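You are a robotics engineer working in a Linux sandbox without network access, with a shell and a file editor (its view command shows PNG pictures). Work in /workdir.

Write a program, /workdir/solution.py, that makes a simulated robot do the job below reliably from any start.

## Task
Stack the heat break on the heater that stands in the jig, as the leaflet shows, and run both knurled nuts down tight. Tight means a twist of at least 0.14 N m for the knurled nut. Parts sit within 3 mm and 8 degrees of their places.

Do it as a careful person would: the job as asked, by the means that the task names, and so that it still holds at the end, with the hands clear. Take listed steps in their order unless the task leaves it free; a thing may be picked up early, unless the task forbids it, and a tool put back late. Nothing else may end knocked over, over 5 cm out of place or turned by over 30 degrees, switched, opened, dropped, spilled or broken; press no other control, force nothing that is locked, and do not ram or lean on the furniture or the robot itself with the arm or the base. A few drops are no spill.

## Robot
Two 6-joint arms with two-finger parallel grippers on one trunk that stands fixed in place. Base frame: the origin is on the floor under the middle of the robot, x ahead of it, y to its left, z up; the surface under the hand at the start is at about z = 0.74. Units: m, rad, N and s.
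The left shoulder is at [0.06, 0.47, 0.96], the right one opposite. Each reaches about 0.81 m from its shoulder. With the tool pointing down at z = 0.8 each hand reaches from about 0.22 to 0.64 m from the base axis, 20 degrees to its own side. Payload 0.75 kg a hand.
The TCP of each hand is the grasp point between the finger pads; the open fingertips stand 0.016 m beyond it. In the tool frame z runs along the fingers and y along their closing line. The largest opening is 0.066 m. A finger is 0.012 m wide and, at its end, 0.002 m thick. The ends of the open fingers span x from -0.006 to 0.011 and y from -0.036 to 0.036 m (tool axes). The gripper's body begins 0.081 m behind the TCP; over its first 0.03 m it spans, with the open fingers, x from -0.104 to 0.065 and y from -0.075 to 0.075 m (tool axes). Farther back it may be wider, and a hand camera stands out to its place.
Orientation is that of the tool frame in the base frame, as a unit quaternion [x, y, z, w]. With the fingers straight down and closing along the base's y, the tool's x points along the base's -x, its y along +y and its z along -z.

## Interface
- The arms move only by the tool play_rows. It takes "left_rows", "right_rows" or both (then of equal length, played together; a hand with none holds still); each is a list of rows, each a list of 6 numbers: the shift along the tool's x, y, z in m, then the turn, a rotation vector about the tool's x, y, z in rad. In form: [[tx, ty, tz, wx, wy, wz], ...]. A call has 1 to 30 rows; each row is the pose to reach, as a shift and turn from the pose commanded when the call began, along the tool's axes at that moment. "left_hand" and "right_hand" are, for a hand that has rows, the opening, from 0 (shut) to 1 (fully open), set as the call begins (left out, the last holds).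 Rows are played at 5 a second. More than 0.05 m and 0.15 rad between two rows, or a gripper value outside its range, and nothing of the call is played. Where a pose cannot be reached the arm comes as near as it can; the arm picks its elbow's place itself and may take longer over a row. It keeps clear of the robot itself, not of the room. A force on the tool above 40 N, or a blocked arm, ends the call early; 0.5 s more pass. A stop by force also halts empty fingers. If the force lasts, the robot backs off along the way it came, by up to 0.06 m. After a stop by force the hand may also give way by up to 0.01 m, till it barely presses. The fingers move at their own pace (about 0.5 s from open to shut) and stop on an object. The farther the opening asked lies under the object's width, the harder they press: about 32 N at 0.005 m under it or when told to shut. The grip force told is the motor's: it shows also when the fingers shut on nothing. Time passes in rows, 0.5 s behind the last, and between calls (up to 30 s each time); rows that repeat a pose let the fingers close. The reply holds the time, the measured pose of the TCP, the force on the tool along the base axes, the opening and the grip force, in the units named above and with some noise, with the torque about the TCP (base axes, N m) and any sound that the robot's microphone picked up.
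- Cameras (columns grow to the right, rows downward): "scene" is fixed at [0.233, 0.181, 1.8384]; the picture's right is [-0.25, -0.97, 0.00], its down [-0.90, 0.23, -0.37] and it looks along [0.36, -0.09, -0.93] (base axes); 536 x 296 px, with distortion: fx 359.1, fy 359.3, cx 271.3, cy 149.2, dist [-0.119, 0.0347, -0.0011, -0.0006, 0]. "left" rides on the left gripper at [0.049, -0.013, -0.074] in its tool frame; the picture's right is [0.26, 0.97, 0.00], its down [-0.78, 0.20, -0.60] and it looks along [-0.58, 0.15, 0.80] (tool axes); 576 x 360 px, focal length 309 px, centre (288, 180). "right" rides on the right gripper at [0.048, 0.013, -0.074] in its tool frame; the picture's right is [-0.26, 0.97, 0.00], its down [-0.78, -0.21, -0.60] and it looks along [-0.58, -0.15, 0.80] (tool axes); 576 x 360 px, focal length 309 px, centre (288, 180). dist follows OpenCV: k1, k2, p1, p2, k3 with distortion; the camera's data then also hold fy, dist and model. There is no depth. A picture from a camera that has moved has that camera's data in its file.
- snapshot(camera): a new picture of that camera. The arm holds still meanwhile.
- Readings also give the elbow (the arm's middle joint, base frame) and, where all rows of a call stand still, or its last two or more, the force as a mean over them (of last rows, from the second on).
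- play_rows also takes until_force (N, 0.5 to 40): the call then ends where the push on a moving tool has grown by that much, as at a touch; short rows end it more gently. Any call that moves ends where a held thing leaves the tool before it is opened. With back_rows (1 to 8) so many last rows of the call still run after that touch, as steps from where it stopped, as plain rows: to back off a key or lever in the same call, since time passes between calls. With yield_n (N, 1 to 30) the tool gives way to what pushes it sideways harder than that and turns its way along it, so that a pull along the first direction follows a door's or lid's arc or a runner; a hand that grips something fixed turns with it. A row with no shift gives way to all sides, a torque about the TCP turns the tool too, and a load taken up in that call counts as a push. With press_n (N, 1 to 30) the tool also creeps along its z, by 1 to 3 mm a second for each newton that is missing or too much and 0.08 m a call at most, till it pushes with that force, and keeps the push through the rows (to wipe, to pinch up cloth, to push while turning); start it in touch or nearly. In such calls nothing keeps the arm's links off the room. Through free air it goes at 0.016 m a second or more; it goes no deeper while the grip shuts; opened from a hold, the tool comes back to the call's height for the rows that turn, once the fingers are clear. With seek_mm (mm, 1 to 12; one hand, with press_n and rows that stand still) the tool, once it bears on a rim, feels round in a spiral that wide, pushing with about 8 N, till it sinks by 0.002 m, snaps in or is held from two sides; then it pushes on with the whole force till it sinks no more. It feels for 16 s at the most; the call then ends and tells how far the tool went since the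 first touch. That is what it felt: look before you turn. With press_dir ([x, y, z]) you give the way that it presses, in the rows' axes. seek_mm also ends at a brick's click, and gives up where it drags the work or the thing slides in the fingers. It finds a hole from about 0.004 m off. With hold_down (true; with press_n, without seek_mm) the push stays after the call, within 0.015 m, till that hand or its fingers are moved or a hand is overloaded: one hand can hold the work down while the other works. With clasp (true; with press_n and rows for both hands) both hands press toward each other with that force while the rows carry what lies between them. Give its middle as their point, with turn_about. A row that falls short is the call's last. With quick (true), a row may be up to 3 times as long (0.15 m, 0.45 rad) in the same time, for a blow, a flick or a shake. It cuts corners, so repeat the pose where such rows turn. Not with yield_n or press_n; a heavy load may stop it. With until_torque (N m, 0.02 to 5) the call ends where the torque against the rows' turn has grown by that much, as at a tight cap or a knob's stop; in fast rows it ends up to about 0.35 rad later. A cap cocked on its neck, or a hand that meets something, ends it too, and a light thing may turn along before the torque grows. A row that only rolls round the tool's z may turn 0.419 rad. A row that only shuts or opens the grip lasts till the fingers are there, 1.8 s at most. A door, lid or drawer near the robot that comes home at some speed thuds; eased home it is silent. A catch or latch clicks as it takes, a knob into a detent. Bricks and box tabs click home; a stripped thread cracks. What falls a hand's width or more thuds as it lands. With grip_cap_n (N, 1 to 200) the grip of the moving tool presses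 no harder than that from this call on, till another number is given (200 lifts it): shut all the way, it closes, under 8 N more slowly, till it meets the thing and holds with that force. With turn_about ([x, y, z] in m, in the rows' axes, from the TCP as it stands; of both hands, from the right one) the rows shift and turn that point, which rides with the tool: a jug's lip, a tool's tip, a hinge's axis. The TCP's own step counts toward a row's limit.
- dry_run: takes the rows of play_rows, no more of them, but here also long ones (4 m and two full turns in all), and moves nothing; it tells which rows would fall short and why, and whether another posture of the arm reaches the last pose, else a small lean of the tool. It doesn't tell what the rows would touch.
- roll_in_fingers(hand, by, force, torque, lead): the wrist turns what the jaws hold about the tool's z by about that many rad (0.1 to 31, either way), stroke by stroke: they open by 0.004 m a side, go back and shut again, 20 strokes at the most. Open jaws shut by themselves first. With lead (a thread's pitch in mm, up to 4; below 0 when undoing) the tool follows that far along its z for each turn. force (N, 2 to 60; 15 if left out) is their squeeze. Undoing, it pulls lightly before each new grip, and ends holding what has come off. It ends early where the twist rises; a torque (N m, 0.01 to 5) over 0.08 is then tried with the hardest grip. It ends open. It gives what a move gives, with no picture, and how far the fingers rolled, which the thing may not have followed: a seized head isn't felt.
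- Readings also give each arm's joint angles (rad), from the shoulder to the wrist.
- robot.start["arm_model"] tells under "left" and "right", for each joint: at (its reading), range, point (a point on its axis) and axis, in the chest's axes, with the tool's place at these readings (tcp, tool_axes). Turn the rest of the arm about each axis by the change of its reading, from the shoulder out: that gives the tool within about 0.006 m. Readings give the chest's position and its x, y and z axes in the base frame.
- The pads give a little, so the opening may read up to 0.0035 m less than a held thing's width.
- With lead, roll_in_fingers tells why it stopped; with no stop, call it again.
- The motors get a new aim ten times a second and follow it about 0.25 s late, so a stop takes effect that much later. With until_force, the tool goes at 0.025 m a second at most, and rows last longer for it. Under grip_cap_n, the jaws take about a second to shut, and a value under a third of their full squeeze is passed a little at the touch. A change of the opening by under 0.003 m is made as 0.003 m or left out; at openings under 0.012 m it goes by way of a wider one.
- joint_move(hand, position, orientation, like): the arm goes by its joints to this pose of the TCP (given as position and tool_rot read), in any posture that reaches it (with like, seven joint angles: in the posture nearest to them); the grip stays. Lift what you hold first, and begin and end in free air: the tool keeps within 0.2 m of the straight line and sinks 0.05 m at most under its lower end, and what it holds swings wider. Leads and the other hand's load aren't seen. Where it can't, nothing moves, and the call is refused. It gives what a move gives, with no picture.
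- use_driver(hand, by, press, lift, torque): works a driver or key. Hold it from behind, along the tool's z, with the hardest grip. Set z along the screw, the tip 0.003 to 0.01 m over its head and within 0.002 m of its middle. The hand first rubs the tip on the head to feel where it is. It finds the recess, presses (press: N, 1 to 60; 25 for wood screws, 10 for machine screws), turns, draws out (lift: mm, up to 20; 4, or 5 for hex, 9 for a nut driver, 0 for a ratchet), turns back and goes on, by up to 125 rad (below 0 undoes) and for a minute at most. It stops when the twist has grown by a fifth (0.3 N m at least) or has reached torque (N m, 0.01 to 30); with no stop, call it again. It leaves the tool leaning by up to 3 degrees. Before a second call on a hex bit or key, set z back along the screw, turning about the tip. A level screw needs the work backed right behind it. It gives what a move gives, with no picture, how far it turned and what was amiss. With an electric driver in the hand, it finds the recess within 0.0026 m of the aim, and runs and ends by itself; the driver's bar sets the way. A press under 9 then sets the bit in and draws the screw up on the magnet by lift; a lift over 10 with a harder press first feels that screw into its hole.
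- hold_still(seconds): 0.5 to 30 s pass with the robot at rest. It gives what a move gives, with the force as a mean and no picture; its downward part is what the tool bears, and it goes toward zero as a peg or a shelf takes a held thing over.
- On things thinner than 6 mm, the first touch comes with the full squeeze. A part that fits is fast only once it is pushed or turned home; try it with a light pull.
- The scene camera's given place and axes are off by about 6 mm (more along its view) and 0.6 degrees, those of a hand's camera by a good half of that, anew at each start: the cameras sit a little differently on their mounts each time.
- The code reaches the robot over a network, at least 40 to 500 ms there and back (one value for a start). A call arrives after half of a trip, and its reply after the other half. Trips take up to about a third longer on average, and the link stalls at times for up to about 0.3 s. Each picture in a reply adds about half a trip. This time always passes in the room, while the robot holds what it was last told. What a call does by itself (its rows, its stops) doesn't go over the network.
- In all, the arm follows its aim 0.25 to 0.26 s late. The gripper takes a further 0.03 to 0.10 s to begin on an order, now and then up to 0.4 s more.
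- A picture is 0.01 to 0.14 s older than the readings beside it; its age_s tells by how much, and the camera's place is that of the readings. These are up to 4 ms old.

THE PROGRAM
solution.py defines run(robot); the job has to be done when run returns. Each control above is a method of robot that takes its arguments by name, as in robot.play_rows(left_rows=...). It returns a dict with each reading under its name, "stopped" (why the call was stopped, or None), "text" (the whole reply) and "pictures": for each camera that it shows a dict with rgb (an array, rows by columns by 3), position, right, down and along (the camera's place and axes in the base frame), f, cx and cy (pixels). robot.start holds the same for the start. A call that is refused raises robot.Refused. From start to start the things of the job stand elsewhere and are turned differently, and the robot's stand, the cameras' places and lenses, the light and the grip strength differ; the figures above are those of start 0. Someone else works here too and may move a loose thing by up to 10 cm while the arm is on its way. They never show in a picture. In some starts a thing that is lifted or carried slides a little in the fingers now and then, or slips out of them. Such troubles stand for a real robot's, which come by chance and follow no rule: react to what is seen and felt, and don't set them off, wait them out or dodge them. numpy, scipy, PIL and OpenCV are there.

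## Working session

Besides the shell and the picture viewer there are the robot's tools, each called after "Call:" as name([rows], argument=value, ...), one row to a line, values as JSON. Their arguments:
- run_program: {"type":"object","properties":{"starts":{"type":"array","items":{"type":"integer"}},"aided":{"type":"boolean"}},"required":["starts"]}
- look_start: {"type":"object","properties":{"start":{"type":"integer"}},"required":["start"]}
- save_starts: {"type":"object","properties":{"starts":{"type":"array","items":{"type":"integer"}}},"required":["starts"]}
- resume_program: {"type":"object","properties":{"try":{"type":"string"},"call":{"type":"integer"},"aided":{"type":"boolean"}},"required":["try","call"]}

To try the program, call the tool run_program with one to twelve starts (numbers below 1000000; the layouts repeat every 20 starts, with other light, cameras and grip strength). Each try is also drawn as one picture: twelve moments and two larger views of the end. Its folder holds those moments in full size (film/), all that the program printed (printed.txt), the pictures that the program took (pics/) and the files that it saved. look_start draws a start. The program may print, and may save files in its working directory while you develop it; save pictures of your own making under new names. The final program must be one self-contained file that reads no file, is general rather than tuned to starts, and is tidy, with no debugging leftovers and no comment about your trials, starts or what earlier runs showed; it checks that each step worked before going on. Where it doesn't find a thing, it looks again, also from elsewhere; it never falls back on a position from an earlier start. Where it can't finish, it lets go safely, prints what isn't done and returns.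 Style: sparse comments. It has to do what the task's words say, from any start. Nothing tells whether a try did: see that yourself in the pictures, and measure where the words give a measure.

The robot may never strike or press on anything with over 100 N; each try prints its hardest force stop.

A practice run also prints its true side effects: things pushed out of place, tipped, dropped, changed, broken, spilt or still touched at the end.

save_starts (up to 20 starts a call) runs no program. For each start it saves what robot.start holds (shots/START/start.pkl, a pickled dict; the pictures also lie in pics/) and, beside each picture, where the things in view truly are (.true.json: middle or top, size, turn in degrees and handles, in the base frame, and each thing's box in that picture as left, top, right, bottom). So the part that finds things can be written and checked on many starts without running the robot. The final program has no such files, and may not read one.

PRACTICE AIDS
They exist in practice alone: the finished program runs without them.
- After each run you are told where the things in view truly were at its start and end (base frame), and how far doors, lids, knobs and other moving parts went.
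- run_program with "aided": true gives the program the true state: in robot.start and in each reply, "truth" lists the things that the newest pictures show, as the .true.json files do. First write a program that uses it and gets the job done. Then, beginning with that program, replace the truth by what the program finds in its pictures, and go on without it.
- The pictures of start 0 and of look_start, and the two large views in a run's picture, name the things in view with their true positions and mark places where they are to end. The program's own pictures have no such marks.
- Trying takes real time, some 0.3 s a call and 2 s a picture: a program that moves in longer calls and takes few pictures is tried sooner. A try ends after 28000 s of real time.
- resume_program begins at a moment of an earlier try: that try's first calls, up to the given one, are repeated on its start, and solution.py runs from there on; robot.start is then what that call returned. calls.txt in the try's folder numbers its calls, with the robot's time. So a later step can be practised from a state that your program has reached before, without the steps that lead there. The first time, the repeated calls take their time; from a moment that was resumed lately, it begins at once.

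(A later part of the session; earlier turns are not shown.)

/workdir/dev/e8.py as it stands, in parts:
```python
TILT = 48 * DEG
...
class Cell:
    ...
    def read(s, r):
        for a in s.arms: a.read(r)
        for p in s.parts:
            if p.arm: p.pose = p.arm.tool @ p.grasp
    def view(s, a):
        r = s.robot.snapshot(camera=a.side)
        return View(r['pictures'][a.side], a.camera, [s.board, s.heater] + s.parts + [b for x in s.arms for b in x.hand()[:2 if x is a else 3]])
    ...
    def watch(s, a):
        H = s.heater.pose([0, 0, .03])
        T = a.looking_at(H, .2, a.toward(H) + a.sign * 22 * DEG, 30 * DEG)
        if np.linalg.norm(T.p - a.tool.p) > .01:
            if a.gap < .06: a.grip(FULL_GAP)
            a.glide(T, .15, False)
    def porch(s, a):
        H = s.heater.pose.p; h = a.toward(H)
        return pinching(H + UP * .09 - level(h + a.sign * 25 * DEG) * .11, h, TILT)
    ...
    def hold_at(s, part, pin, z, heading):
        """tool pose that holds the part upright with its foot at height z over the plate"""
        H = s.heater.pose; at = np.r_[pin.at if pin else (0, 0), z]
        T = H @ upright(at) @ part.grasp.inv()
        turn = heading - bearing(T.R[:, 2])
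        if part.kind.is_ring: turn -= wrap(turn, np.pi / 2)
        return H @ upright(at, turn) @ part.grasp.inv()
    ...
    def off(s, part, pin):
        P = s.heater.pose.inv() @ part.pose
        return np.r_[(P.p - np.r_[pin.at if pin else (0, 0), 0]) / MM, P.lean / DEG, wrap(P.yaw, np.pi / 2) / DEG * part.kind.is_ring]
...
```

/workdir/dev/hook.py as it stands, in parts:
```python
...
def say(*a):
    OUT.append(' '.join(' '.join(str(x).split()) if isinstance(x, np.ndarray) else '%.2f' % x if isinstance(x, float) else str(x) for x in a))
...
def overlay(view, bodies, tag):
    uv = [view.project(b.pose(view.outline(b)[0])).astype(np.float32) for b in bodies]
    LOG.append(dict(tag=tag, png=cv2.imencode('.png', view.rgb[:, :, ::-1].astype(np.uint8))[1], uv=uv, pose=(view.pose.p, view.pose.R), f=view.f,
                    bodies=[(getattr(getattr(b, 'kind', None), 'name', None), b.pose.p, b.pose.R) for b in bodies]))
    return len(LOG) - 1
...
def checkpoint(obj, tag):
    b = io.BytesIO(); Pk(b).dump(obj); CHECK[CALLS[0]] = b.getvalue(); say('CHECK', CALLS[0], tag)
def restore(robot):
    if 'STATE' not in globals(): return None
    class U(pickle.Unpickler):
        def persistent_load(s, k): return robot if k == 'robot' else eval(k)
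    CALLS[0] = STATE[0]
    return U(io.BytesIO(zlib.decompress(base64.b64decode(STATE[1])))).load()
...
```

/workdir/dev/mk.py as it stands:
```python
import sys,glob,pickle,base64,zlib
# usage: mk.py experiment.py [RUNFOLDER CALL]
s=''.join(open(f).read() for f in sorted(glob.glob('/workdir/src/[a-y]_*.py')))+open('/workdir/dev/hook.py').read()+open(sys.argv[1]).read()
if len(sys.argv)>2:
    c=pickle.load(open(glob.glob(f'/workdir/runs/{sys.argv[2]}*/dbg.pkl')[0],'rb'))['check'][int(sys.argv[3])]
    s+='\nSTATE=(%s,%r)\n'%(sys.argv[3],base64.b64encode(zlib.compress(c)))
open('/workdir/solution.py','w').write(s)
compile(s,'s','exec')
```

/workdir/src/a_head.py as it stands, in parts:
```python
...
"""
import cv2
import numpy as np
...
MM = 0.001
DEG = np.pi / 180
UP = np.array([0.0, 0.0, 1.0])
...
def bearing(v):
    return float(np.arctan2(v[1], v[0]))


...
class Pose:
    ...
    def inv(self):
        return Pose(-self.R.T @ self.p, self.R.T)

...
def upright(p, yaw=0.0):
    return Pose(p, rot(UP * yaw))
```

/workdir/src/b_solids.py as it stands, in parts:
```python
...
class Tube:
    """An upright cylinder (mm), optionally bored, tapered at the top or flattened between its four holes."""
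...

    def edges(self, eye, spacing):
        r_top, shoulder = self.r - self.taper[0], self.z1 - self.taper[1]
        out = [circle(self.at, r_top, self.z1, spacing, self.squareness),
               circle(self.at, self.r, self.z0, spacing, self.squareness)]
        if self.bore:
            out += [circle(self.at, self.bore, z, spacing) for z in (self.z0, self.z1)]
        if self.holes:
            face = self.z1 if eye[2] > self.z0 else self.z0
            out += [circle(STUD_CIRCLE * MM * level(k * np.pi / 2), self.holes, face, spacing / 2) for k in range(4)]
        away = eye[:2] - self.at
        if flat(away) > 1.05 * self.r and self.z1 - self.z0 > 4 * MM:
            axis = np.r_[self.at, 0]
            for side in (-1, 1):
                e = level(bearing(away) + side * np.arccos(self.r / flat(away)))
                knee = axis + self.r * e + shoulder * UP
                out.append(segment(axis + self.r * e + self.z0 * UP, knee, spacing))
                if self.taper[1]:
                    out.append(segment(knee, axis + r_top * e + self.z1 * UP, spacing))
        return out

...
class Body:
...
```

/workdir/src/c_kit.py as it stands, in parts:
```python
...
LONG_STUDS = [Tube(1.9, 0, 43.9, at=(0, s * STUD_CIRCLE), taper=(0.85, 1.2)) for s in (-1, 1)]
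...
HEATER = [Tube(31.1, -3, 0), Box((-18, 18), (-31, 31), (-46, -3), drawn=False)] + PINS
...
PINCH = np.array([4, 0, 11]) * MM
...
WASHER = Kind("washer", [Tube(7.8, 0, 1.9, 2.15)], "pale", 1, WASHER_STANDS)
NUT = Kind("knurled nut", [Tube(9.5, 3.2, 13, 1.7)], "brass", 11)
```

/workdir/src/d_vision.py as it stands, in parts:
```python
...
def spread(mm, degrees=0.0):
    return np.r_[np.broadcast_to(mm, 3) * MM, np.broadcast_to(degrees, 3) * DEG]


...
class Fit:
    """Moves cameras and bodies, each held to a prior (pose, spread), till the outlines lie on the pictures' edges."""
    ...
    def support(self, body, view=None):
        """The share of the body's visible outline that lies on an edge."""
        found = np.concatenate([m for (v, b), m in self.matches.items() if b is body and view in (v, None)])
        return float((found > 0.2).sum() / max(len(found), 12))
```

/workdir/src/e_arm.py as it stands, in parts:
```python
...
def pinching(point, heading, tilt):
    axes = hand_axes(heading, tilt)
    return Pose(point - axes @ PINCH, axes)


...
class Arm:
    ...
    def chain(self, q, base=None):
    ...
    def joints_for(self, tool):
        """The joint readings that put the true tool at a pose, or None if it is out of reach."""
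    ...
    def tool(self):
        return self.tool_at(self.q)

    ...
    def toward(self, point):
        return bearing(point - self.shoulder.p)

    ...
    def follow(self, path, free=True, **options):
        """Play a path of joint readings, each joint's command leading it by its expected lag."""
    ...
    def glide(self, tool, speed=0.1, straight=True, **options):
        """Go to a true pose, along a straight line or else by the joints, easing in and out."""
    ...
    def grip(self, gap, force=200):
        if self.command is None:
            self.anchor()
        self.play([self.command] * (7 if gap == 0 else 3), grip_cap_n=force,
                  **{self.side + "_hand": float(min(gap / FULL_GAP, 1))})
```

Call:
resume_program(try="012_start1", call=427, aided=true)

```text
start 1: the program ran to its end; ended at 809 s after 58 calls; force stops 0; side effects: none; picture: runs/015_start1/film.png
truly, at the start (base frame, m): brown fibre ring middle [0.619, 0.122, 0.763], turned -90.0 degrees; steel backing ring middle [0.619, 0.212, 0.763], turned -90.0 degrees; black fibre ring middle [0.619, -0.138, 0.763], turned -90.0 degrees; thick black collar middle [0.619, -0.228, 0.756], turned -90.0 degrees; ceramic spacer middle [0.529, 0.112, 0.757], turned -90.0 degrees; ceramic spacer middle [0.529, 0.162, 0.757], turned -90.0 degrees; ceramic spacer middle [0.474, 0.112, 0.757], turned -90.0 degrees; ceramic spacer middle [0.474, 0.162, 0.757], turned -90.0 degrees; red terminal sleeve middle [0.529, 0.217, 0.762], turned -90.0 degrees; wide washer middle [0.529, -0.128, 0.763], turned -90.0 degrees; red terminal sleeve middle [0.474, 0.217, 0.762], turned -90.0 degrees; wide washer middle [0.474, -0.128, 0.763], turned -90.0 degrees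; knurled nut middle [0.529, -0.193, 0.756], turned -90.0 degrees; knurled nut middle [0.474, -0.193, 0.756], turned -90.0 degrees; upright heater middle [0.554, -0.008, 0.85], turned -90.0 degrees; heat break kit board middle [0.544, -0.008, 0.798], turned -90.0 degrees
truly, at the end (base frame, m): brown fibre ring middle [0.551, -0.01, 0.903], turned -89.0 degrees; steel backing ring middle [0.551, -0.01, 0.919], turned -90.0 degrees; black fibre ring middle [0.551, -0.011, 0.921], turned -90.0 degrees; thick black collar middle [0.552, -0.01, 0.927], turned -90.0 degrees; ceramic spacer middle [0.552, 0.012, 0.911], turned -78.0 degrees; ceramic spacer middle [0.529, -0.01, 0.911], turned -72.0 degrees; ceramic spacer middle [0.552, -0.033, 0.911], turned -72.0 degrees; red terminal sleeve middle [0.544, -0.011, 0.914], turned -67.0 degrees; wide washer middle [0.551, -0.032, 0.934], turned -105.0 degrees; red terminal sleeve middle [0.558, -0.01, 0.914], turned -100.0 degrees; wide washer middle [0.552, 0.012, 0.934], turned -108.0 degrees; knurled nut middle [0.527, -0.195, 0.756], turned -90.0 degrees; knurled nut middle [0.551, 0.012, 0.946], turned 35.0 degrees; upright heater middle [0.551, -0.01, 0.85], turned -90.0 degrees; heat break kit board middle [0.541, -0.01, 0.798], turned -90.0 degrees; heat break kit leaflet middle [0.821, 0.273, 0.873], turned -88.0 degrees
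```

```bash
cd /workdir; cat runs/015_start1/out.txt | sed -E 's/ sd \[.*//' | cut -c1-150
```

```text
[1. 1.3 2.3] [-0.04 0.12 -0.05] t 693.20 0
in [ 1.65 1.18 37.88 0.41 -0. ] [-0.6 1.1 6.7] [-0.18 0.08 -0.03] t 696.10 14
[1.8 2.1 2. ] [-0.07 0.03 -0.05] t 698.40 38
  ready [0] sup [0.33] d [-0.01 0.01 -0.67] [-0. -0. -0.]
    truth knurled nut [-1.62 -0.64 0.1 ] yaw -93.00 tilt 0 est lean 0.41 yaw -3.13
  off [ 1.64 1.19 37.2 0.41 -0. ] hand [ 2.9 -4.24 11.77] [-2.3 -5.5 1.3] [0.04 0.04 0.17] t 702.00 50
  fwd12 [1] sup [0.25] d [-0.01 -0.01 0.15] [ 0. -0. -0.]
    truth knurled nut [-1.62 -0.64 -0.06] yaw -95.00 tilt 0 est lean 0.41 yaw -3.13
  off [ 1.64 1.18 37.36 0.41 -0. ] hand [21.67 -6.34 10.39] [-5.7 -5.8 1.5] [ 0.02 -0.02 -0.04] t 704.90 95
  back12 [2] sup [0.33] d [-0.01 0.02 -1.12] [-0. -0. 0.]
    truth knurled nut [-2.61 -4.65 3.06] yaw -92.00 tilt 2 est lean 0.41 yaw -3.13
  off [ 1.62 1.2 36.24 0.41 -0. ] hand [10.2 -9.4 11.54] [12.1 8.1 -2.3] [0.15 0.03 0.06] t 707.90 129
  fwd20 [3] sup [0.17] d [ 0.01 -0. 0.38] [ 0. 0. -0.]
    truth knurled nut [-0.61 -1.65 0.68] yaw -104.00 tilt 0 est lean 0.41 yaw -3.13
  off [ 1.63 1.19 36.62 0.41 -0. ] hand [18.63 -6.98 10.75] [-5.4 -4.2 1.6] [ 0. -0.03 -0.07] t 710.80 177
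  back20 [4] sup [0.67] d [-0.01 0.01 -0.56] [ 0. -0. 0.]
    truth knurled nut [-1.61 -3.66 3.24] yaw -103.00 tilt 2 est lean 0.41 yaw -3.13
  off [ 1.63 1.2 36.06 0.41 -0. ] hand [ 14.46 -10.26 10.95] [11.9 6.6 -1.8] [0.12 0.11 0.17] t 713.70 205
  cycle [5] sup [0.37] d [-0.02 0.04 -2.01] [-0. -0. -0.]
    truth knurled nut [-4.59 -5.7 5.26] yaw -100.00 tilt 1 est lean 0.41 yaw -3.13
  off [ 1.61 1.24 34.04 0.41 -0. ] hand [ 4.69 -9.24 12.91] [10.4 9.5 -2.6] [ 0. 0.01 -0.06] t 720.50 285
  cycle [6] sup [0.72] d [ 0. 0.06 -2.14] [ 0. -0. 0.]
    truth wide washer [-5.59 -6.76 -4.6 ] yaw -107.00 tilt 2 est lean 0.41 yaw -3.13
  off [ 1.61 1.3 31.9 0.41 -0. ] hand [ 6.1 -10.68 12.51] [ 9.2 8.8 -1.7] [0.05 0.1 0.03] t 727.20 365
  cycle [7] sup [0.33] d [ 0.04 0.06 -0.89] [-0. 0. -0.]
    truth wide washer [-4.63 -6.82 -3.71] yaw -107.00 tilt 2 est lean 0.41 yaw -3.13
  off [ 1.64 1.36 31.01 0.41 -0. ] hand [ 5.58 -10.59 12.48] [ 8.7 7.2 -2.2] [0.05 0.15 0.05] t 733.90 460
CHECK 445 rubbed
  back [8] sup [0.35] d [-0.3 -0.27 -0.84] [ 0.01 -0.01 -0. ]
    truth wide washer [-4.33 -4.55 -4.87] yaw -107.00 tilt 0 est lean 0.42 yaw -3.13
  off [ 1.35 1.09 30.17 0.42 -0. ] hand [ 2.31 2.11 11.33] [-7.7 -5.8 -0.6] [ 0. -0.03 -0.05] t 739.40 502
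grip 8 17.80 7.00 [-0.6 -0.7 0. ] [-0.03 0.01 -0.03] t 742.70 532
   sw 8 8.37 [6.9 5.5 1. ] [-0.01 0.08 0.01] t 744.50 562
   sw -8 -8.12 [ 0. -1.1 -3. ] [ 0.13 -0.12 0.06] t 746.40 592
   sw -24 -24.35 [-3.2 -7.3 -4.1] [ 0.13 -0.01 0.04] t 748.30 623
  swung [9] sup [0.54] d [-0.27 -0.2 0.31] [ 0. -0. 0.]
    truth wide washer [-5.06 -5.35 -3.18] yaw -107.00 tilt 1 est lean 0.42 yaw -3.13
  off [ 1.08 0.89 30.48 0.42 -0. ] hand [ 0.85 -4.13 11.26] [-3.2 -7.3 -4.1] [ 0.13 -0.01 0.04] t 748.30 625
[([0.551, -0.011, 0.851], -90.0, 1)]
  back [10] sup [0.4] d [-0.27 -0.22 -0.32] [-0. -0.01 -0. ]
    truth wide washer [-3.79 -3.13 -4.86] yaw -107.00 tilt 0 est lean 0.42 yaw -3.13
  off [ 0.81 0.67 30.16 0.42 -0. ] hand [ 2.4 -0.1 10.86] [-8.6 -5.6 -0.6] [ 0.04 -0.08 -0.05] t 754.00 645
grip 8 18.20 7.40 [-6.2 -4.4 0.2] [-0.01 0.06 0.06] t 757.30 678
   sw 8 8.42 [4.2 3. 0.6] [ 0.02 -0.04 -0.01] t 759.10 704
   sw -8 -7.88 [-0.5 -1.3 -2.1] [ 0.08 -0.02 0.04] t 761.00 735
   sw -24 -23.90 [-3.3 -7.3 -2.7] [ 0.04 -0.1 0.05] t 762.90 769
  swung [11] sup [0.64] d [0.12 0.08 0.21] [-0. 0. -0.]
    truth wide washer [-4.92 -3.21 -4.07] yaw -107.00 tilt 1 est lean 0.42 yaw -3.13
  off [ 0.94 0.75 30.37 0.42 -0. ] hand [ 0.58 -2.87 10.81] [-3.3 -7.3 -2.7] [ 0.04 -0.1 0.05] t 762.90 773
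[([0.551, -0.011, 0.85], -90.0, 1)]
  back [12] sup [0.44] d [-0.11 -0.11 0.15] [ 0. -0. -0.]
    truth wide washer [-4.8 -3.11 -5.22] yaw -107.00 tilt 0 est lean 0.43 yaw -3.13
  off [ 0.83 0.65 30.52 0.43 -0. ] hand [ 2.71 0.18 10.2 ] [-7.7 -5.3 -1. ] [-0.01 -0.03 -0.06] t 768.50 794
grip 15 17.60 13.20 [-7.6 -5.6 -0.3] [ 0. -0.03 -0.04] t 771.60 826
   sw 8 8.27 [2.5 1.1 1.2] [ 0.03 0.04 -0.02] t 773.50 857
   sw -8 -7.59 [-0.9 -1.4 -2. ] [0.16 0. 0.04] t 775.30 886
   sw -24 -23.84 [-3.3 -4.5 -2.2] [-0.01 0.08 0.1 ] t 777.20 917
  swung [13] sup [0.7] d [ 0.06 0.04 -0.1 ] [-0. -0. -0.]
    truth wide washer [-4.86 -3.15 -4.12] yaw -107.00 tilt 1 est lean 0.42 yaw -3.13
  off [ 0.88 0.69 30.42 0.42 -0. ] hand [ 0.87 -2.35 10.72] [-3.3 -4.5 -2.2] [-0.01 0.08 0.1 ] t 777.20 921
[([0.551, -0.01, 0.85], -90.0, 1)]
  back [14] sup [0.49] d [ 0.04 0.05 -0.46] [-0.01 -0. 0. ]
    truth wide washer [-3.9 -3.2 -4.66] yaw -107.00 tilt 0 est lean 0.42 yaw -3.13
  off [ 0.92 0.74 29.96 0.42 -0. ] hand [ 1.62 0.23 11.11] [-7.5 -5.6 -0.1] [-0.01 -0.05 -0.05] t 783.20 935
grip 25 17.60 22.60 [-8.2 -5.8 0.9] [-0.03 0.11 0.03] t 786.60 969
   sw 8 8.18 [4.2 3.8 1.7] [-0.04 0.17 0.03] t 788.40 1000
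   sw -8 -7.46 [-2.3 -3.4 -1.6] [ 0.11 -0.06 0.06] t 790.40 1028
   sw -24 -23.83 [-2.2 -5.3 -1.3] [0.17 0.16 0.18] t 792.20 1054
  swung [15] sup [0.62] d [-0.17 -0.11 -0.11] [ 0. -0. 0.]
    truth wide washer [-4.73 -3.08 -3.55] yaw -107.00 tilt 0 est lean 0.42 yaw -3.13
  off [ 0.75 0.63 29.85 0.42 -0. ] hand [ 1.18 -2.06 11.16] [-2.2 -5.3 -1.3] [0.17 0.16 0.18] t 792.20 1059
[([0.551, -0.01, 0.85], -90.0, 0)]
  back [16] sup [0.44] d [-0.06 -0.06 0.16] [ 0. -0. 0.]
    truth wide washer [-2.67 -3.02 -4.72] yaw -107.00 tilt 0 est lean 0.43 yaw -3.13
  off [ 0.69 0.56 30.02 0.43 -0. ] hand [ 2.93 1.14 11.87] [-5.6 -5.3 -0.9] [ 0.02 -0.02 -0.08] t 798.30 1078
grip 200 17.50 32.90 [-10.1 -7.8 0.3] [0.05 0.03 0.01] t 801.40 1109
   sw 8 8.13 [1.2 1.8 1.6] [0.03 0.15 0.09] t 803.30 1147
   sw -8 -7.45 [-1.6 -3.6 -1.9] [ 0.19 -0.06 0.02] t 805.10 1180
   sw -24 -23.76 [-0.9 -3.4 -1.5] [0.19 0. 0.04] t 807.00 1211
  swung [17] sup [0.67] d [0.34 0.22 0.49] [-0. 0. 0.]
    truth wide washer [-4. -3.24 -4.21] yaw -108.00 tilt 0 est lean 0.42 yaw -3.13
  off [ 1.03 0.79 30.51 0.42 -0. ] hand [ 1. -2.39 11.69] [-0.9 -3.4 -1.5] [0.19 0. 0.04] t 807.00 1215
[([0.551, -0.01, 0.85], -90.0, 0)]
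```

```bash
cd /workdir
python3 - <<'EOF'
p='/workdir/src/b_solids.py'; s=open(p).read()
s=s.replace('''    def edges(self, eye, spacing):
        r_top''','''    def moved(self, shift):
        tube = copy(self)
        tube.at, tube.z0, tube.z1 = self.at + shift[:2], self.z0 + shift[2], self.z1 + shift[2]
        return tube

    def edges(self, eye, spacing):
        r_top''')
open(p,'w').write(s)
p='/workdir/src/a_head.py'; s=open(p).read()
s=s.replace('import cv2','from copy import copy\n\nimport cv2')
open(p,'w').write(s)
p='/workdir/src/c_kit.py'; s=open(p).read()
s=s.replace('[Tube(9.5, 3.2, 13, 1.7)]','[Tube(9.8, 3.1, 13, 1.8), Tube(6, 0, 3.1)]')
open(p,'w').write(s)
EOF
cat > dev/e11m.py <<'EOF'
def swing(a, poses, **o):
    path = [a.joints_for(p) for p in poses]
    assert all(q is not None for q in path), 'reach'
    a.follow(path, **o)
def ft(a): return np.array(a.reply[a.side + '_ft_force']), np.array(a.reply[a.side + '_torque']), 'g', a.gap / MM, a.reply[a.side + '_grip_force'], 't', a.reply['time_s'], int(time.time() - T0)
T0 = time.time()
def main(robot):
    c = restore(robot); L, R = c.arms
    part = c.parts[12]; pin = LONG_STUDS[1]; top = pin.z1; part.solids = NUT.solids
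    R.glide(c.hold_at(part, pin, top - 6 * MM, 43.08 * DEG), .01, free=False)
    part.arm = None; R.grip(30 * MM)
    R.glide(R.tool + UP * .025, .08); R.glide(c.porch(R), .15, right_hand=1.0); c.watch(R)
    a = L; Z = [38.3 * MM]
    seats = {p: c.heater.pose.inv() @ p.pose for p in c.parts if p.seated}
    def sync():
        for p, s in seats.items(): p.pose = c.heater.pose @ s
        part.pose = c.heater.pose @ Pose(np.r_[pin.at, Z[0]])
    sync()
    def look(tag):
        vs = [c.view(L), c.view(R)]
        G = Body(HEATER + [t.moved(s.p) for p, s in seats.items() for t in p.solids], c.heater.pose)
        f = Fit(vs, [G], {G: (upright(G.pose.p, G.pose.yaw), spread(2, (.3, .3, 1))), vs[1]: (vs[1].pose, spread(.6, .12))}, (4, 2.5, 1.5, 1))
        c.heater.pose = G.pose; sync()
        g = Fit(vs, [part], {part: (part.pose, spread((.3, .3, 1), (.1, .1, 0)))}, (2.5, 1.5, 1, .7))
        Z[0] = c.off(part, pin)[2] * MM
        say(' ', tag, [overlay(v, [G, part], tag) for v in vs], f.support(G), g.support(part), 'H', (G.pose.p - [.554, -.008, .9022]) / MM, G.pose.yaw / DEG, 'nut', c.off(part, pin)[:3],
            [(x['centre'], x['yaw'], x['tilt']) for x in robot.truth if 'heater' in x['name'] or 'nut' in x['name'] and x['centre'][2] > .9])
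        sync()
    h0 = a.toward(part.pose.p)
    P = lambda h, z=10: pinching(part.pose.p + UP * z * MM, h0 + h, TILT)
    w = max(x for x in np.arange(20, 56, 2) * DEG if all((q := a.joints_for(P(s * x))) is not None and q[2] > .62 for s in (1, -1)))
    say('w', w / DEG)
    a.glide(P(w, 35), .12, False, left_hand=31 / 66); a.glide(P(w), .05); look('ready')
    def stroke(F, step, pieces=1):
        hs = np.linspace(w, -w, int(2 * w / step) + 2); o = dict(quick=True) if step > .14 else {}
        for i, x in enumerate(np.array_split(hs[1:], pieces)):
            swing(a, [P(w)] * 2 * (i == 0) + [P(h) for h in x] + [P(x[-1])] * (pieces > 1), free=False, left_hand=13 / 66, grip_cap_n=F, **o)
            say('cw', F, (bearing(a.tool.R[:, 2]) - h0 - x[-1]) / DEG, (a.tool(PINCH) - P(0)(PINCH)) / MM, *ft(a))
        swing(a, [P(h) for h in hs[::-1]], free=False, left_hand=31 / 66, **o)
        say('   back', (a.tool(PINCH) - P(0)(PINCH)) / MM)
    for k in range(30):
        stroke(12, .12 if k < 2 else .2 if k < 6 or k > 9 else .27)
        if k % 2:
            z = Z[0]; look('s%d' % k); checkpoint(c, 'k')
            if Z[0] < 34.6 * MM: break
    for F in (10, 10, 10, 10, 10, 10, 18, 200):
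        stroke(F, .12, 3); look('t'); checkpoint(c, 't')
EOF
cat dev/cell0.py dev/e11m.py > dev/e8.py; python3 dev/mk.py dev/e8.py 012 427
```

```text
(no output)
```

Call:
resume_program(try="012_start1", call=427, aided=true)

```text
start 1: the program ran to its end; ended at 951 s after 123 calls; force stops 0; side effects: none; picture: runs/016_start1/film.png
truly, at the start (base frame, m): brown fibre ring middle [0.619, 0.122, 0.763], turned -90.0 degrees; steel backing ring middle [0.619, 0.212, 0.763], turned -90.0 degrees; black fibre ring middle [0.619, -0.138, 0.763], turned -90.0 degrees; thick black collar middle [0.619, -0.228, 0.756], turned -90.0 degrees; ceramic spacer middle [0.529, 0.112, 0.757], turned -90.0 degrees; ceramic spacer middle [0.529, 0.162, 0.757], turned -90.0 degrees; ceramic spacer middle [0.474, 0.112, 0.757], turned -90.0 degrees; ceramic spacer middle [0.474, 0.162, 0.757], turned -90.0 degrees; red terminal sleeve middle [0.529, 0.217, 0.762], turned -90.0 degrees; wide washer middle [0.529, -0.128, 0.763], turned -90.0 degrees; red terminal sleeve middle [0.474, 0.217, 0.762], turned -90.0 degrees; wide washer middle [0.474, -0.128, 0.763], turned -90.0 degrees; knurled nut middle [0.529, -0.193, 0.756], turned -90.0 degrees; knurled nut middle [0.474, -0.193, 0.756], turned -90.0 degrees; upright heater middle [0.554, -0.008, 0.85], turned -90.0 degrees; heat break kit board middle [0.544, -0.008, 0.798], turned -90.0 degrees
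truly, at the end (base frame, m): brown fibre ring middle [0.554, -0.008, 0.903], turned -89.0 degrees; steel backing ring middle [0.553, -0.007, 0.919], turned -90.0 degrees; black fibre ring middle [0.553, -0.008, 0.921], turned -90.0 degrees; thick black collar middle [0.554, -0.007, 0.928], turned -90.0 degrees; ceramic spacer middle [0.553, 0.015, 0.911], turned -79.0 degrees; ceramic spacer middle [0.531, -0.008, 0.911], turned -70.0 degrees; ceramic spacer middle [0.554, -0.03, 0.911], turned -72.0 degrees; red terminal sleeve middle [0.546, -0.008, 0.914], turned -67.0 degrees; wide washer middle [0.554, -0.03, 0.935], turned -101.0 degrees; red terminal sleeve middle [0.561, -0.007, 0.914], turned -98.0 degrees; wide washer middle [0.553, 0.015, 0.935], turned -108.0 degrees; knurled nut middle [0.529, -0.193, 0.756], turned -90.0 degrees; knurled nut middle [0.554, 0.015, 0.942], turned -122.0 degrees; upright heater middle [0.554, -0.007, 0.85], turned -90.0 degrees; heat break kit board middle [0.544, -0.008, 0.798], turned -90.0 degrees; heat break kit leaflet middle [0.821, 0.273, 0.873], turned -88.0 degrees
```

```bash
cd /workdir; cat runs/016_start1/out.txt | grep -v CHECK| cut -c1-190
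```

```text
w 44.00
  ready [0, 1] 0.89 0.86 H [0.59 0.51 1.09] -0.72 nut [ 0.29 -0.07 38.33] [([0.554, 0.015, 0.946], -93.0, 0), ([0.554, -0.008, 0.85], -90.0, 0)]
cw 12 0.16 [-0.08 -0.97 -0.3 ] [-9.6 4.8 0.1] [ 0. -0.13 0.09] g 19.30 9.90 t 716.20 81
   back [-0.34 -0.59 0.36]
cw 12 -0.03 [-0.4 -0.4 -1.5] [-9.8 4.3 0.5] [-0.03 -0.09 0.09] g 19.40 9.90 t 724.20 152
   back [-0.31 -0.35 0.05]
  s1 [2, 3] 0.85 0.84 H [ 0.14 0.29 -0.54] 0.01 nut [ 0.45 0.26 38.26] [([0.554, 0.015, 0.946], 94.0, 0), ([0.554, -0.008, 0.85], -91.0, 0)]
cw 12 0.13 [ 0.2 -1.22 0.81] [-8.6 3.7 0. ] [ 0. -0.12 0.03] g 18.90 9.90 t 732.50 197
   back [-0.86 -1.56 -0.22]
cw 12 0.36 [ 0.46 0.55 -2.74] [-10.6 5.1 0.6] [ 0.01 -0.1 0.09] g 18.20 9.60 t 738.40 246
   back [-1.36 -1.17 0.06]
  s3 [4, 5] 0.87 0.88 H [ 0.54 0.68 -0.69] -0.54 nut [ 0.5 -0.11 37.8 ] [([0.554, 0.015, 0.946], -64.0, 0), ([0.554, -0.008, 0.85], -91.0, 0)]
cw 12 -0.27 [ 0.09 -0.12 -3.61] [ 2.8 -1.1 1.9] [0.12 0.2 0. ] g 18.20 9.70 t 745.40 294
   back [-0.02 -0.08 -0.17]
cw 12 -0.07 [-0.19 -0.31 -3.5 ] [-9. 4. -0.1] [ 0.01 -0.03 0.07] g 18.50 9.90 t 751.60 341
   back [-0.73 -1.23 -0.04]
  s5 [6, 7] 0.82 0.84 H [-0.11 0.45 -0.77] -0.92 nut [ 0.23 0.06 37.37] [([0.554, 0.015, 0.945], 121.0, 0), ([0.554, -0.008, 0.85], -90.0, 0)]
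cw 12 -0.08 [-0.1 -0.3 -1.92] [-3.7 0.6 0. ] [-0.01 0.09 -0.06] g 18.50 9.90 t 758.50 386
   back [-1.54 -1.63 -0.33]
cw 12 0.05 [ 0.05 0.09 -2.46] [-9.2 5.5 0.3] [-0.01 -0.09 0.09] g 18.50 9.20 t 763.60 424
   back [-1.39 -1.48 -0.11]
  s7 [8, 9] 0.89 0.89 H [ 0.46 0.55 -0.66] -0.74 nut [ 0.26 -0.11 37.01] [([0.554, 0.015, 0.945], -58.0, 0), ([0.554, -0.008, 0.85], -90.0, 0)]
cw 12 0.08 [-0.27 -0.62 -2.33] [-9.9 4.8 0.9] [ 0. -0.04 0.08] g 18.20 10.00 t 769.70 457
   back [-1.19 -2.32 0.35]
cw 12 -0.25 [-0.36 0.35 -5.51] [-10. 5.5 0.2] [ 0.11 -0.12 0.06] g 18.40 9.90 t 774.90 481
   back [-0.87 -1.85 -0.38]
  s9 [10, 11] 0.86 0.84 H [ 0.32 0.46 -0.21] -0.81 nut [ 0.21 -0.09 36.21] [([0.554, 0.015, 0.945], 122.0, 0), ([0.554, -0.008, 0.85], -90.0, 0)]
cw 12 0.03 [-0.26 -0.89 -1.27] [-9.2 4.1 -0.3] [-0.1 -0.1 0.04] g 18.70 9.60 t 781.60 506
   back [-1.09 -1.06 -0.12]
cw 12 0.05 [-0.45 -1.12 0.16] [-8.9 4.8 0.4] [-0.06 -0.11 0.05] g 18.90 9.80 t 787.50 532
   back [-0.52 -1.07 -0.96]
  s11 [12, 13] 0.82 0.84 H [ 0.74 0.68 -0.57] -0.25 nut [ 0.32 -0.15 36.17] [([0.554, 0.015, 0.944], -55.0, 0), ([0.554, -0.008, 0.85], -91.0, 0)]
cw 12 -0.30 [ 0.06 -0.28 -1.83] [-6.7 3.7 -0.9] [ 0.06 -0.13 -0.02] g 19.30 10.20 t 794.80 561
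   back [-0.63 -1.58 -0.89]
cw 12 -0.11 [-0.58 -0.61 -2.04] [-6.3 1.6 -0.2] [-0.02 0.06 0.04] g 18.20 10.20 t 800.90 587
   back [-1.27 -0.47 -0.23]
  s13 [14, 15] 0.85 0.84 H [ 0.18 0.3 -0.09] -0.90 nut [ 0.23 0.44 35.54] [([0.554, 0.015, 0.944], 161.0, 0), ([0.554, -0.008, 0.85], -90.0, 0)]
cw 12 0.03 [-0.21 0.39 -3.49] [-8.7 3.2 -0.5] [ 0.02 -0.06 0.1 ] g 18.40 9.00 t 807.60 614
   back [-0.88 -1.8 -0.5 ]
cw 12 0.15 [-0.01 -0.11 -1.66] [-9.3 4.5 0.7] [ 0. -0.02 0.11] g 18.40 9.80 t 814.10 646
   back [-1.1 -1.38 -0.18]
  s15 [16, 17] 0.84 0.86 H [ 1.45 -0.2 -0.75] 0.34 nut [ 0.37 0.67 35.59] [([0.554, 0.015, 0.944], -16.0, 0), ([0.554, -0.008, 0.85], -91.0, 0)]
cw 12 -0.11 [-0.25 -0.65 -3.76] [-10.5 5.8 -0.2] [ 0. -0.06 0.08] g 18.20 9.30 t 820.90 677
   back [-1.58 -1.94 -0.66]
cw 12 -0.31 [-0.89 -0.89 -4.24] [-10.8 4.3 1. ] [-0.07 0.01 0.07] g 18.40 9.70 t 826.80 705
   back [-1.56 -1.42 -0.77]
  s17 [18, 19] 0.86 0.90 H [ 0.28 0.51 -0.18] -1.13 nut [ 0.28 0.22 34.97] [([0.554, 0.015, 0.943], 165.0, 0), ([0.554, -0.008, 0.85], -91.0, 0)]
cw 12 -0.32 [-0.62 0.15 -4.98] [-8.1 4.3 -0.4] [ 0.02 0.03 -0.03] g 18.70 10.00 t 834.00 735
   back [-1.17 -1.71 -0.43]
cw 12 -0.11 [-0.39 -0.79 -2.55] [-9.9 5.5 -0.6] [ 0. -0.12 0.08] g 18.90 10.00 t 840.50 763
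   back [-0.98 -1.03 -0.14]
  s19 [20, 21] 0.83 0.83 H [ 0.38 0.55 -0.08] -1.22 nut [ 0.11 0.14 34.71] [([0.554, 0.015, 0.943], -9.0, 0), ([0.554, -0.008, 0.85], -90.0, 0)]
cw 12 0.13 [-0.42 -0.9 -1.09] [-9.9 4.4 0.1] [0.09 0.04 0.07] g 19.10 9.30 t 847.90 796
   back [-0.83 -1.33 -1.01]
cw 12 -0.04 [-0.31 0.02 -2.72] [-9.9 4.9 -0.8] [ 0. -0.12 0.07] g 19.10 9.50 t 853.80 826
   back [-1.19 -1.72 -0.24]
  s21 [22, 23] 0.83 0.86 H [ 0.89 0.13 -0.37] 0.19 nut [ 0.38 0.24 34.48] [([0.554, 0.015, 0.943], 174.0, 0), ([0.554, -0.008, 0.85], -91.0, 0)]
cw 10 0.24 [ 0.64 -0.69 -0.38] [ 3.4 -3.9 1.8] [0.16 0.04 0.09] g 19.30 8.60 t 860.20 856
cw 10 0.14 [-1.27 0.59 -0.23] [-5.4 2.7 -0.4] [ 0. -0.13 0.06] g 19.30 7.90 t 862.30 876
cw 10 0.32 [-1.27 -0.53 0.14] [-9.8 5.4 0. ] [-0.05 -0.12 0.08] g 19.30 8.30 t 864.40 893
   back [-0.89 -0.87 -0.52]
  t [24, 25] 0.82 0.87 H [-0.21 0.59 -0.17] -0.82 nut [ 0.13 0.01 34.11] [([0.554, 0.015, 0.943], 87.0, 0), ([0.554, -0.007, 0.85], -90.0, 0)]
cw 10 -0.01 [ 0.82 -1.15 -2.67] [ 3.8 -4.9 0.7] [0.13 0.07 0.01] g 19.40 7.50 t 871.90 920
cw 10 0.24 [-1.36 1.02 -2.19] [-0.9 0.1 0.2] [-0.07 -0.04 0.04] g 19.40 8.00 t 873.90 936
cw 10 0.03 [-1.3 -0.03 -2.36] [ 1.5 -2.1 0.3] [0.03 0.09 0.01] g 19.40 7.90 t 876.00 950
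   back [-0.37 -0.1 -0.9 ]
  t [26, 27] 0.85 0.85 H [-0.07 0.18 -0.33] -0.11 nut [ 0.2 0.18 34.1 ] [([0.554, 0.015, 0.942], 3.0, 0), ([0.554, -0.007, 0.85], -90.0, 0)]
cw 10 -0.07 [ 1.19 -0.36 -0.99] [ 5.3 -4. 1.2] [0.11 0.04 0.07] g 19.40 7.80 t 883.50 971
cw 10 0.08 [-1.2 0.51 -0.6 ] [-4.2 1.3 0.2] [-0.03 -0.1 0.05] g 19.30 8.20 t 885.50 987
cw 10 0.49 [-1.01 -0.35 -0.48] [-6.3 2.8 -0.6] [-0.07 -0.07 0.14] g 18.20 8.80 t 887.60 1000
   back [ 0.37 -0.08 -0.21]
  t [28, 29] 0.84 0.89 H [-0.36 0.36 -0.28] -0.33 nut [ 0.31 0.26 34.01] [([0.554, 0.015, 0.942], -62.0, 0), ([0.554, -0.008, 0.85], -90.0, 0)]
cw 10 0.05 [ 0.81 -0.35 -3.69] [ 3.7 -3.6 0.7] [0.16 0.06 0.11] g 19.30 9.20 t 895.00 1020
cw 10 0.13 [-1.26 0.93 -3.15] [-1.7 1.3 0.2] [-0.04 -0.06 -0.03] g 18.40 8.60 t 897.60 1036
cw 10 0.29 [-0.78 0.36 -2.74] [-6.4 2.9 0.1] [0.05 0.06 0.14] g 19.30 11.70 t 899.60 1050
   back [-0.15 -0.1 -0.98]
  t [30, 31] 0.83 0.86 H [-0.71 0.44 -0.35] 0.49 nut [ 0.56 0.23 34.1 ] [([0.554, 0.015, 0.942], -93.0, 0), ([0.554, -0.007, 0.85], -90.0, 0)]
cw 10 0.35 [ 0.67 0.16 -4.04] [ 3.6 -4.3 0.9] [0.15 0.09 0.1 ] g 18.50 8.70 t 907.20 1072
cw 10 0.22 [-1.41 1.72 -3.18] [-4.7 4.3 0.1] [ 0.05 -0.06 0.05] g 19.10 9.60 t 909.20 1084
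cw 10 0.31 [-0.13 1.03 -2.79] [-8.7 4.8 0.7] [-0.02 -0.07 0.17] g 19.10 10.30 t 911.30 1098
   back [-0.09 -0.85 -0.97]
  t [32, 33] 0.84 0.85 H [-0.79 0.31 -0.25] 0.25 nut [ 0.63 0.2 34.01] [([0.554, 0.015, 0.942], -95.0, 0), ([0.554, -0.007, 0.85], -90.0, 0)]
cw 10 0.31 [ 0.58 -0.03 -2.79] [-0.8 -0.3 2.6] [0.02 0. 0.04] g 18.50 9.20 t 918.90 1121
cw 10 0.13 [-0.81 1.06 -2.08] [-3.5 2.7 0.4] [ 0. -0.1 0.07] g 19.30 8.10 t 920.90 1134
cw 10 0.12 [ 0.48 0.77 -1.7 ] [-9.8 6.1 0.4] [-0.06 -0.03 0.14] g 19.10 11.40 t 923.00 1147
   back [-0.19 -0.42 -0.59]
  t [34, 35] 0.84 0.86 H [-0.46 0.23 -0.15] -0.15 nut [ 0.42 0.18 34.06] [([0.554, 0.015, 0.942], -97.0, 0), ([0.554, -0.008, 0.85], -90.0, 0)]
cw 18 0.22 [ 0.14 -0.06 -1.34] [ 2.7 -2.7 2.3] [0.15 0.11 0.16] g 18.00 16.60 t 930.50 1165
cw 18 0.14 [-0.72 0.58 -0.82] [-1.8 0.5 -1.5] [ 0.04 -0.07 0.16] g 19.10 19.20 t 932.50 1179
cw 18 0.61 [-0.21 0.03 -0.6 ] [-9. 3.4 -4.1] [-0.16 -0.1 0.26] g 18.00 15.70 t 934.60 1191
   back [ 0.21 -0.55 -0.39]
  t [36, 37] 0.85 0.81 H [-0.26 0.21 -0.31] 0.50 nut [ 0.61 0.22 34.11] [([0.554, 0.015, 0.942], -106.0, 0), ([0.554, -0.008, 0.85], -90.0, 0)]
cw 200 0.38 [ 1.48 -0.11 -1.05] [ 2. -1.9 2.2] [0.18 0.07 0.14] g 18.70 27.90 t 942.00 1215
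cw 200 0.10 [ 0.64 0.3 -0.3 ] [ 0.5 -0.3 -2.4] [ 0. -0.03 0.17] g 18.00 25.90 t 944.10 1228
cw 200 0.07 [-0.27 0.39 0.19] [-8.6 4.7 -3.6] [-0.14 0.01 0.03] g 18.50 27.20 t 946.10 1242
   back [ 0.55 0.09 -0.66]
  t [38, 39] 0.84 0.86 H [-0.41 0.23 -0.39] 0.86 nut [ 0.7 0.23 34.15] [([0.554, 0.015, 0.942], -122.0, 0), ([0.554, -0.007, 0.85], -90.0, 0)]
```

```bash
cd /workdir
grep CHECK runs/016_start1/out.txt | tail -9
python3 - <<'EOF'
s=open('/workdir/dev/e11m.py').read()
a=s.index("    R.glide(c.hold_at"); b=s.index("    a = L; Z")
s=s[:a]+s[b:]
s=s.replace('38.3 * MM','34.1 * MM')
s=s[:s.index("    a.glide(P(w, 35)")]+'''
    def yaw():
        robot.snapshot(camera='left')
        return [x['yaw'] for x in robot.truth if 'heater' in x['name'] or 'nut' in x['name'] and x['centre'][2] > .9]
    def tau():
        pose, axes, points = a.chain(a.q); J = np.r_[np.cross(axes, pose.p - points).T, axes.T]
        return J.T @ np.r_[a.reply['left_ft_force'], a.reply['left_torque']]
    def back():
        c.read(robot.play_rows(left_rows=[[0] * 6], left_hand=31 / 66))
        h = bearing(a.tool.R[:, 2]) - h0
        swing(a, [P(x) for x in np.linspace(h, w, int(abs(w - h) / .19) + 2)], free=False, quick=True)
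    def stroke(F, tq, end=None):
        hs = np.linspace(w, -w if end is None else end, 15)
        try: swing(a, [P(w)] * 2 + [P(h) for h in hs], free=False, left_hand=0.1, grip_cap_n=F, until_torque=tq)
        except Interrupted as e: say('STOP', e)
        say('cw', F, tq, (bearing(a.tool.R[:, 2]) - h0) / DEG, *ft(a), yaw()); say('   ', [l for l in a.reply['text'].split('\\n') if not l.startswith(('left_', 'right_', 'chest'))])
        back()
    say(yaw()); say([x for x in robot.truth if 'nut' in x['name']])
    stroke(200, .1); stroke(200, .16, -15 * DEG)
    a.grip(0, 200)
    for h in np.arange(w, -w, -4 * DEG):
        swing(a, [P(h + 2 * DEG * (h < w)), P(h)], free=False)
        t0 = np.array(a.reply['left_torque'])
        c.read(robot.hold_still(seconds=.5))
        say((bearing(a.tool.R[:, 2]) - h0) / DEG, t0, *ft(a)[:5], tau(), yaw())
    say(a.reply['text'])
    back()
    for tq in (.16, .2, .3, .5): stroke(200, tq)
    look('end')
'''
open('/workdir/dev/e12m.py','w').write(s)
EOF
```

```text
CHECK 502 k
CHECK 508 t
CHECK 514 t
CHECK 520 t
CHECK 526 t
CHECK 532 t
CHECK 538 t
CHECK 544 t
CHECK 550 t
```

```bash
cd /workdir && cat dev/cell0.py dev/e12m.py > dev/e8.py; python3 dev/mk.py dev/e8.py 016 508
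```

```text
(no output)
```

Call:
resume_program(try="016_start1", call=508, aided=true)

```text
start 1: the program ran to its end; ended at 992 s after 96 calls; force stops 0; side effects: none; picture: runs/017_start1/film.png
truly, at the start (base frame, m): brown fibre ring middle [0.619, 0.122, 0.763], turned -90.0 degrees; steel backing ring middle [0.619, 0.212, 0.763], turned -90.0 degrees; black fibre ring middle [0.619, -0.138, 0.763], turned -90.0 degrees; thick black collar middle [0.619, -0.228, 0.756], turned -90.0 degrees; ceramic spacer middle [0.529, 0.112, 0.757], turned -90.0 degrees; ceramic spacer middle [0.529, 0.162, 0.757], turned -90.0 degrees; ceramic spacer middle [0.474, 0.112, 0.757], turned -90.0 degrees; ceramic spacer middle [0.474, 0.162, 0.757], turned -90.0 degrees; red terminal sleeve middle [0.529, 0.217, 0.762], turned -90.0 degrees; wide washer middle [0.529, -0.128, 0.763], turned -90.0 degrees; red terminal sleeve middle [0.474, 0.217, 0.762], turned -90.0 degrees; wide washer middle [0.474, -0.128, 0.763], turned -90.0 degrees; knurled nut middle [0.529, -0.193, 0.756], turned -90.0 degrees; knurled nut middle [0.474, -0.193, 0.756], turned -90.0 degrees; upright heater middle [0.554, -0.008, 0.85], turned -90.0 degrees; heat break kit board middle [0.544, -0.008, 0.798], turned -90.0 degrees
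truly, at the end (base frame, m): brown fibre ring middle [0.554, -0.008, 0.903], turned -90.0 degrees; steel backing ring middle [0.553, -0.008, 0.919], turned -91.0 degrees; black fibre ring middle [0.553, -0.008, 0.921], turned -91.0 degrees; thick black collar middle [0.554, -0.008, 0.928], turned -91.0 degrees; ceramic spacer middle [0.554, 0.014, 0.911], turned -80.0 degrees; ceramic spacer middle [0.532, -0.008, 0.911], turned -70.0 degrees; ceramic spacer middle [0.554, -0.03, 0.911], turned -73.0 degrees; red terminal sleeve middle [0.547, -0.008, 0.914], turned -69.0 degrees; wide washer middle [0.554, -0.031, 0.935], turned -102.0 degrees; red terminal sleeve middle [0.562, -0.008, 0.914], turned -98.0 degrees; wide washer middle [0.554, 0.014, 0.935], turned -109.0 degrees; knurled nut middle [0.529, -0.193, 0.756], turned -90.0 degrees; knurled nut middle [0.554, 0.015, 0.942], turned -148.0 degrees; upright heater middle [0.554, -0.008, 0.85], turned -91.0 degrees; heat break kit board middle [0.544, -0.008, 0.798], turned -90.0 degrees; heat break kit leaflet middle [0.821, 0.273, 0.873], turned -88.0 degrees
```

```bash
cd /workdir; cat runs/017_start1/out.txt | grep -v CHECK| cut -c1-400
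```

```text
w 44.00
[87.0, -90.0]
[{'name': 'knurled nut', 'centre': [0.529, -0.193, 0.756], 'size': [0.02, 0.02, 0.013], 'yaw': -90.0, 'tilt': 0, 'foot_top_z': [0.75, 0.763]}, {'name': 'knurled nut', 'centre': [0.554, 0.015, 0.943], 'size': [0.02, 0.02, 0.013], 'yaw': 87.0, 'tilt': 0, 'foot_top_z': [0.936, 0.949]}]
cw 200 0.10 -43.89 [-8.6 3.6 -0.3] [-0.01 -0.25 0.1 ] g 18.70 32.60 t 873.50 984 [-2.0, -91.0]
    ['time_s: 873.5', "left joints allow a turn about the tool's z of: [1.745, -4.189]"]
cw 200 0.16 -14.97 [-6.4 4.9 -0.2] [ 0.08 -0.17 0.1 ] g 18.70 33.10 t 882.70 1021 [-61.0, -91.0]
    ['time_s: 882.7', "left joints allow a turn about the tool's z of: [2.269, -3.665]"]
43.61 [ 0.06 -0.05 0.1 ] [ 2.5 -4.4 2. ] [ 0.02 -0.06 0.05] g 17.80 33.00 [ 0.99 -1.36 -1.5 -0.23 -1.05 0.02] [-61.0, -90.0]
39.74 [ 0.16 -0.11 0.07] [ 7.7 -9.7 -0.1] [ 0.17 -0.07 0.11] g 17.80 32.90 [ 1.19 0.09 -1.81 -0.26 -2.03 -0.05] [-66.0, -91.0]
35.69 [0.03 0.09 0.12] [ 6.3 -9.8 1.3] [0.05 0.03 0.11] g 17.80 32.90 [ 1.87 -0.87 -2.42 -0.13 -2.05 0.04] [-70.0, -91.0]
32.07 [0.03 0.05 0.11] [ 5.7 -7.7 1.8] [-0.01 0.08 0.08] g 17.60 33.00 [ 1.14 -1.2 -2.38 -0.17 -1.69 0.07] [-74.0, -91.0]
27.74 [0.06 0.09 0.15] [ 4.4 -7.5 0.3] [-0.03 0.14 0.14] g 17.60 32.70 [ 1.57 -0.19 -1.65 0.17 -1.4 0.14] [-78.0, -91.0]
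23.90 [-0.04 0. 0.16] [ 4.9 -7.9 -0.3] [-0.05 0.1 0.1 ] g 17.60 33.30 [ 1.59 0.16 -1.61 0.18 -1.46 0.12] [-82.0, -91.0]
19.86 [0.06 0.12 0.13] [ 5.5 -7.1 0.7] [-0.01 0.17 0.08] g 17.60 33.10 [ 0.94 -0.42 -1.96 0.05 -1.36 0.11] [-86.0, -91.0]
15.84 [-0.01 0.23 0.19] [ 4. -6.5 0. ] [-0.02 0.22 0.12] g 17.60 33.30 [ 1.28 0.08 -1.38 0.26 -1.04 0.16] [-90.0, -91.0]
11.66 [-0.06 0.22 0.13] [ 4.7 -5.7 0.3] [0.01 0.2 0.12] g 17.60 32.70 [ 0.58 -0.11 -1.5 0.14 -0.95 0.15] [-94.0, -91.0]
8.15 [0.04 0.26 0.13] [ 3.9 -5.5 0.4] [0.01 0.26 0.15] g 17.60 33.40 [ 0.81 -0.13 -1.36 0.27 -0.82 0.2 ] [-98.0, -91.0]
3.83 [ 0.01 -0.04 0.13] [ 4.6 -6.5 -0.9] [ 0.02 -0.02 0.1 ] g 17.60 32.70 [ 1.03 0.53 -1.25 0.14 -0.97 0.05] [-103.0, -91.0]
-0.25 [0.16 0.12 0.1 ] [ 1.5 -1.7 3.9] [0.1 0.22 0.08] g 17.60 33.00 [ 0.08 -2.39 -1.94 0.12 -0.65 0.11] [-107.0, -91.0]
-4.36 [-0.07 -0.04 0.15] [-8.3 6.2 0.4] [-0.09 0. 0.05] g 17.60 33.20 [ 0.63 -0.24 1.93 0.12 1.33 0.08] [-111.0, -91.0]
-8.17 [-0.04 0.13 0.18] [-8.4 6.6 -1.1] [-0.06 0.13 0.12] g 17.60 32.90 [0.41 0.88 2.76 0.09 1.69 0.18] [-115.0, -91.0]
-12.45 [-0.05 0.13 0.07] [-4.8 2.4 0.5] [0.03 0.2 0.03] g 17.60 32.70 [ 0.95 -0.12 1.03 0.19 0.92 0.13] [-119.0, -91.0]
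-16.15 [-0.03 0.09 0.21] [-8.6 4.7 -0.3] [-0.03 0.18 0.17] g 17.60 32.60 [1.39 0.4 2.21 0.2 1.61 0.24] [-122.0, -91.0]
-20.01 [-0.12 0.13 0.21] [-7.4 5. -0.1] [0. 0.2 0.17] g 17.60 33.00 [0.7 0.29 1.97 0.07 1.45 0.25] [-126.0, -91.0]
-24.03 [-0.11 0. 0.19] [-8.3 5.6 0.2] [0. 0.11 0.12] g 17.60 33.00 [ 0.86 0.03 1.93 -0.01 1.57 0.16] [-130.0, -91.0]
-28.01 [0.06 0.18 0.27] [-6. 4.3 0. ] [0.01 0.21 0.15] g 17.80 33.60 [0.43 0.23 1.54 0.01 1.24 0.25] [-134.0, -91.0]
-31.92 [-0.03 0.1 0.24] [-9.5 5.3 1.1] [-0.03 0.08 0.14] g 18.00 32.80 [ 1.51 -0.6 1.52 0.15 1.75 0.16] [-137.0, -91.0]
-35.96 [-0.12 -0.04 0.23] [-7.3 5.2 0.7] [-0.03 0.01 0.13] g 18.20 32.70 [ 0.58 -0.41 1.2 -0.03 1.39 0.1 ] [-138.0, -91.0]
-39.67 [-0.04 0.07 0.23] [-10.1 4.8 0. ] [-0.01 0.1 0.14] g 18.40 32.90 [2.02 0.15 1.81 0.16 2.03 0.17] [-139.0, -91.0]
time_s: 951.1
left_position: [0.5537, 0.0212, 0.9534]
left_tool_rot: [0.621, 0.674, -0.264, 0.3]
left_ft_force: [-10.1, 4.8, 0.0]
left_mean force: [-9.53, 5.2, 0.17]
left_torque: [-0.01, 0.1, 0.14]
left_finger_gap: 0.0184
left_grip_force: 32.9
left_joint angles: [0.565, 0.866, 0.0, 0.77, 0.723, 1.051, -1.148]
left_elbow: [0.2857, 0.327, 1.109]
right_position: [0.496, -0.0906, 0.9753]
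right_tool_rot: [-0.521, 0.812, 0.128, 0.23]
right_ft_force: [-5.9, -3.5, -0.5]
right_mean force: [-5.14, -3.82, -0.97]
right_torque: [0.03, -0.04, -0.06]
right_finger_gap: 0.0661
right_grip_force: 0.0
right_joint angles: [0.642, 0.471, 0.0, 1.278, 0.274, 0.922, -0.616]
right_elbow: [0.212, -0.357, 1.1999]
chest position: [-0.0001, 0.0, 0.9601]
chest axes: [[1.0, 0.0, 0.0], [0.0, 1.0, 0.0], [0.0, 0.0, 1.0]]
cw 200 0.16 -43.69 [-9. 4.2 0. ] [-0.04 -0.05 0.33] g 18.50 33.00 t 960.30 1513 [-142.0, -91.0]
    ['time_s: 960.3', "left joints allow a turn about the tool's z of: [1.745, -4.189]"]
cw 200 0.20 -43.35 [-8.9 4.6 0.1] [-0.06 -0.04 0.31] g 18.40 32.80 t 969.20 1549 [-144.0, -91.0]
    ['time_s: 969.2', "left joints allow a turn about the tool's z of: [1.745, -4.189]"]
cw 200 0.30 -43.29 [-8.8 4.3 -0.2] [-0.02 -0.02 0.29] g 18.20 32.70 t 978.20 1581 [-146.0, -91.0]
    ['time_s: 978.2', "left joints allow a turn about the tool's z of: [1.745, -4.189]"]
cw 200 0.50 -43.96 [-10.2 5.3 0. ] [-0.08 -0.06 0.36] g 17.80 33.00 t 987.00 1617 [-148.0, -91.0]
    ['time_s: 987.0', "left joints allow a turn about the tool's z of: [1.745, -4.189]"]
  end [0, 1] 0.82 0.81 H [-0.48 -0.04 0.04] -0.97 nut [ 0.54 0.38 33.85] [([0.554, 0.015, 0.942], -148.0, 0), ([0.554, -0.008, 0.85], -91.0, 0)]
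```

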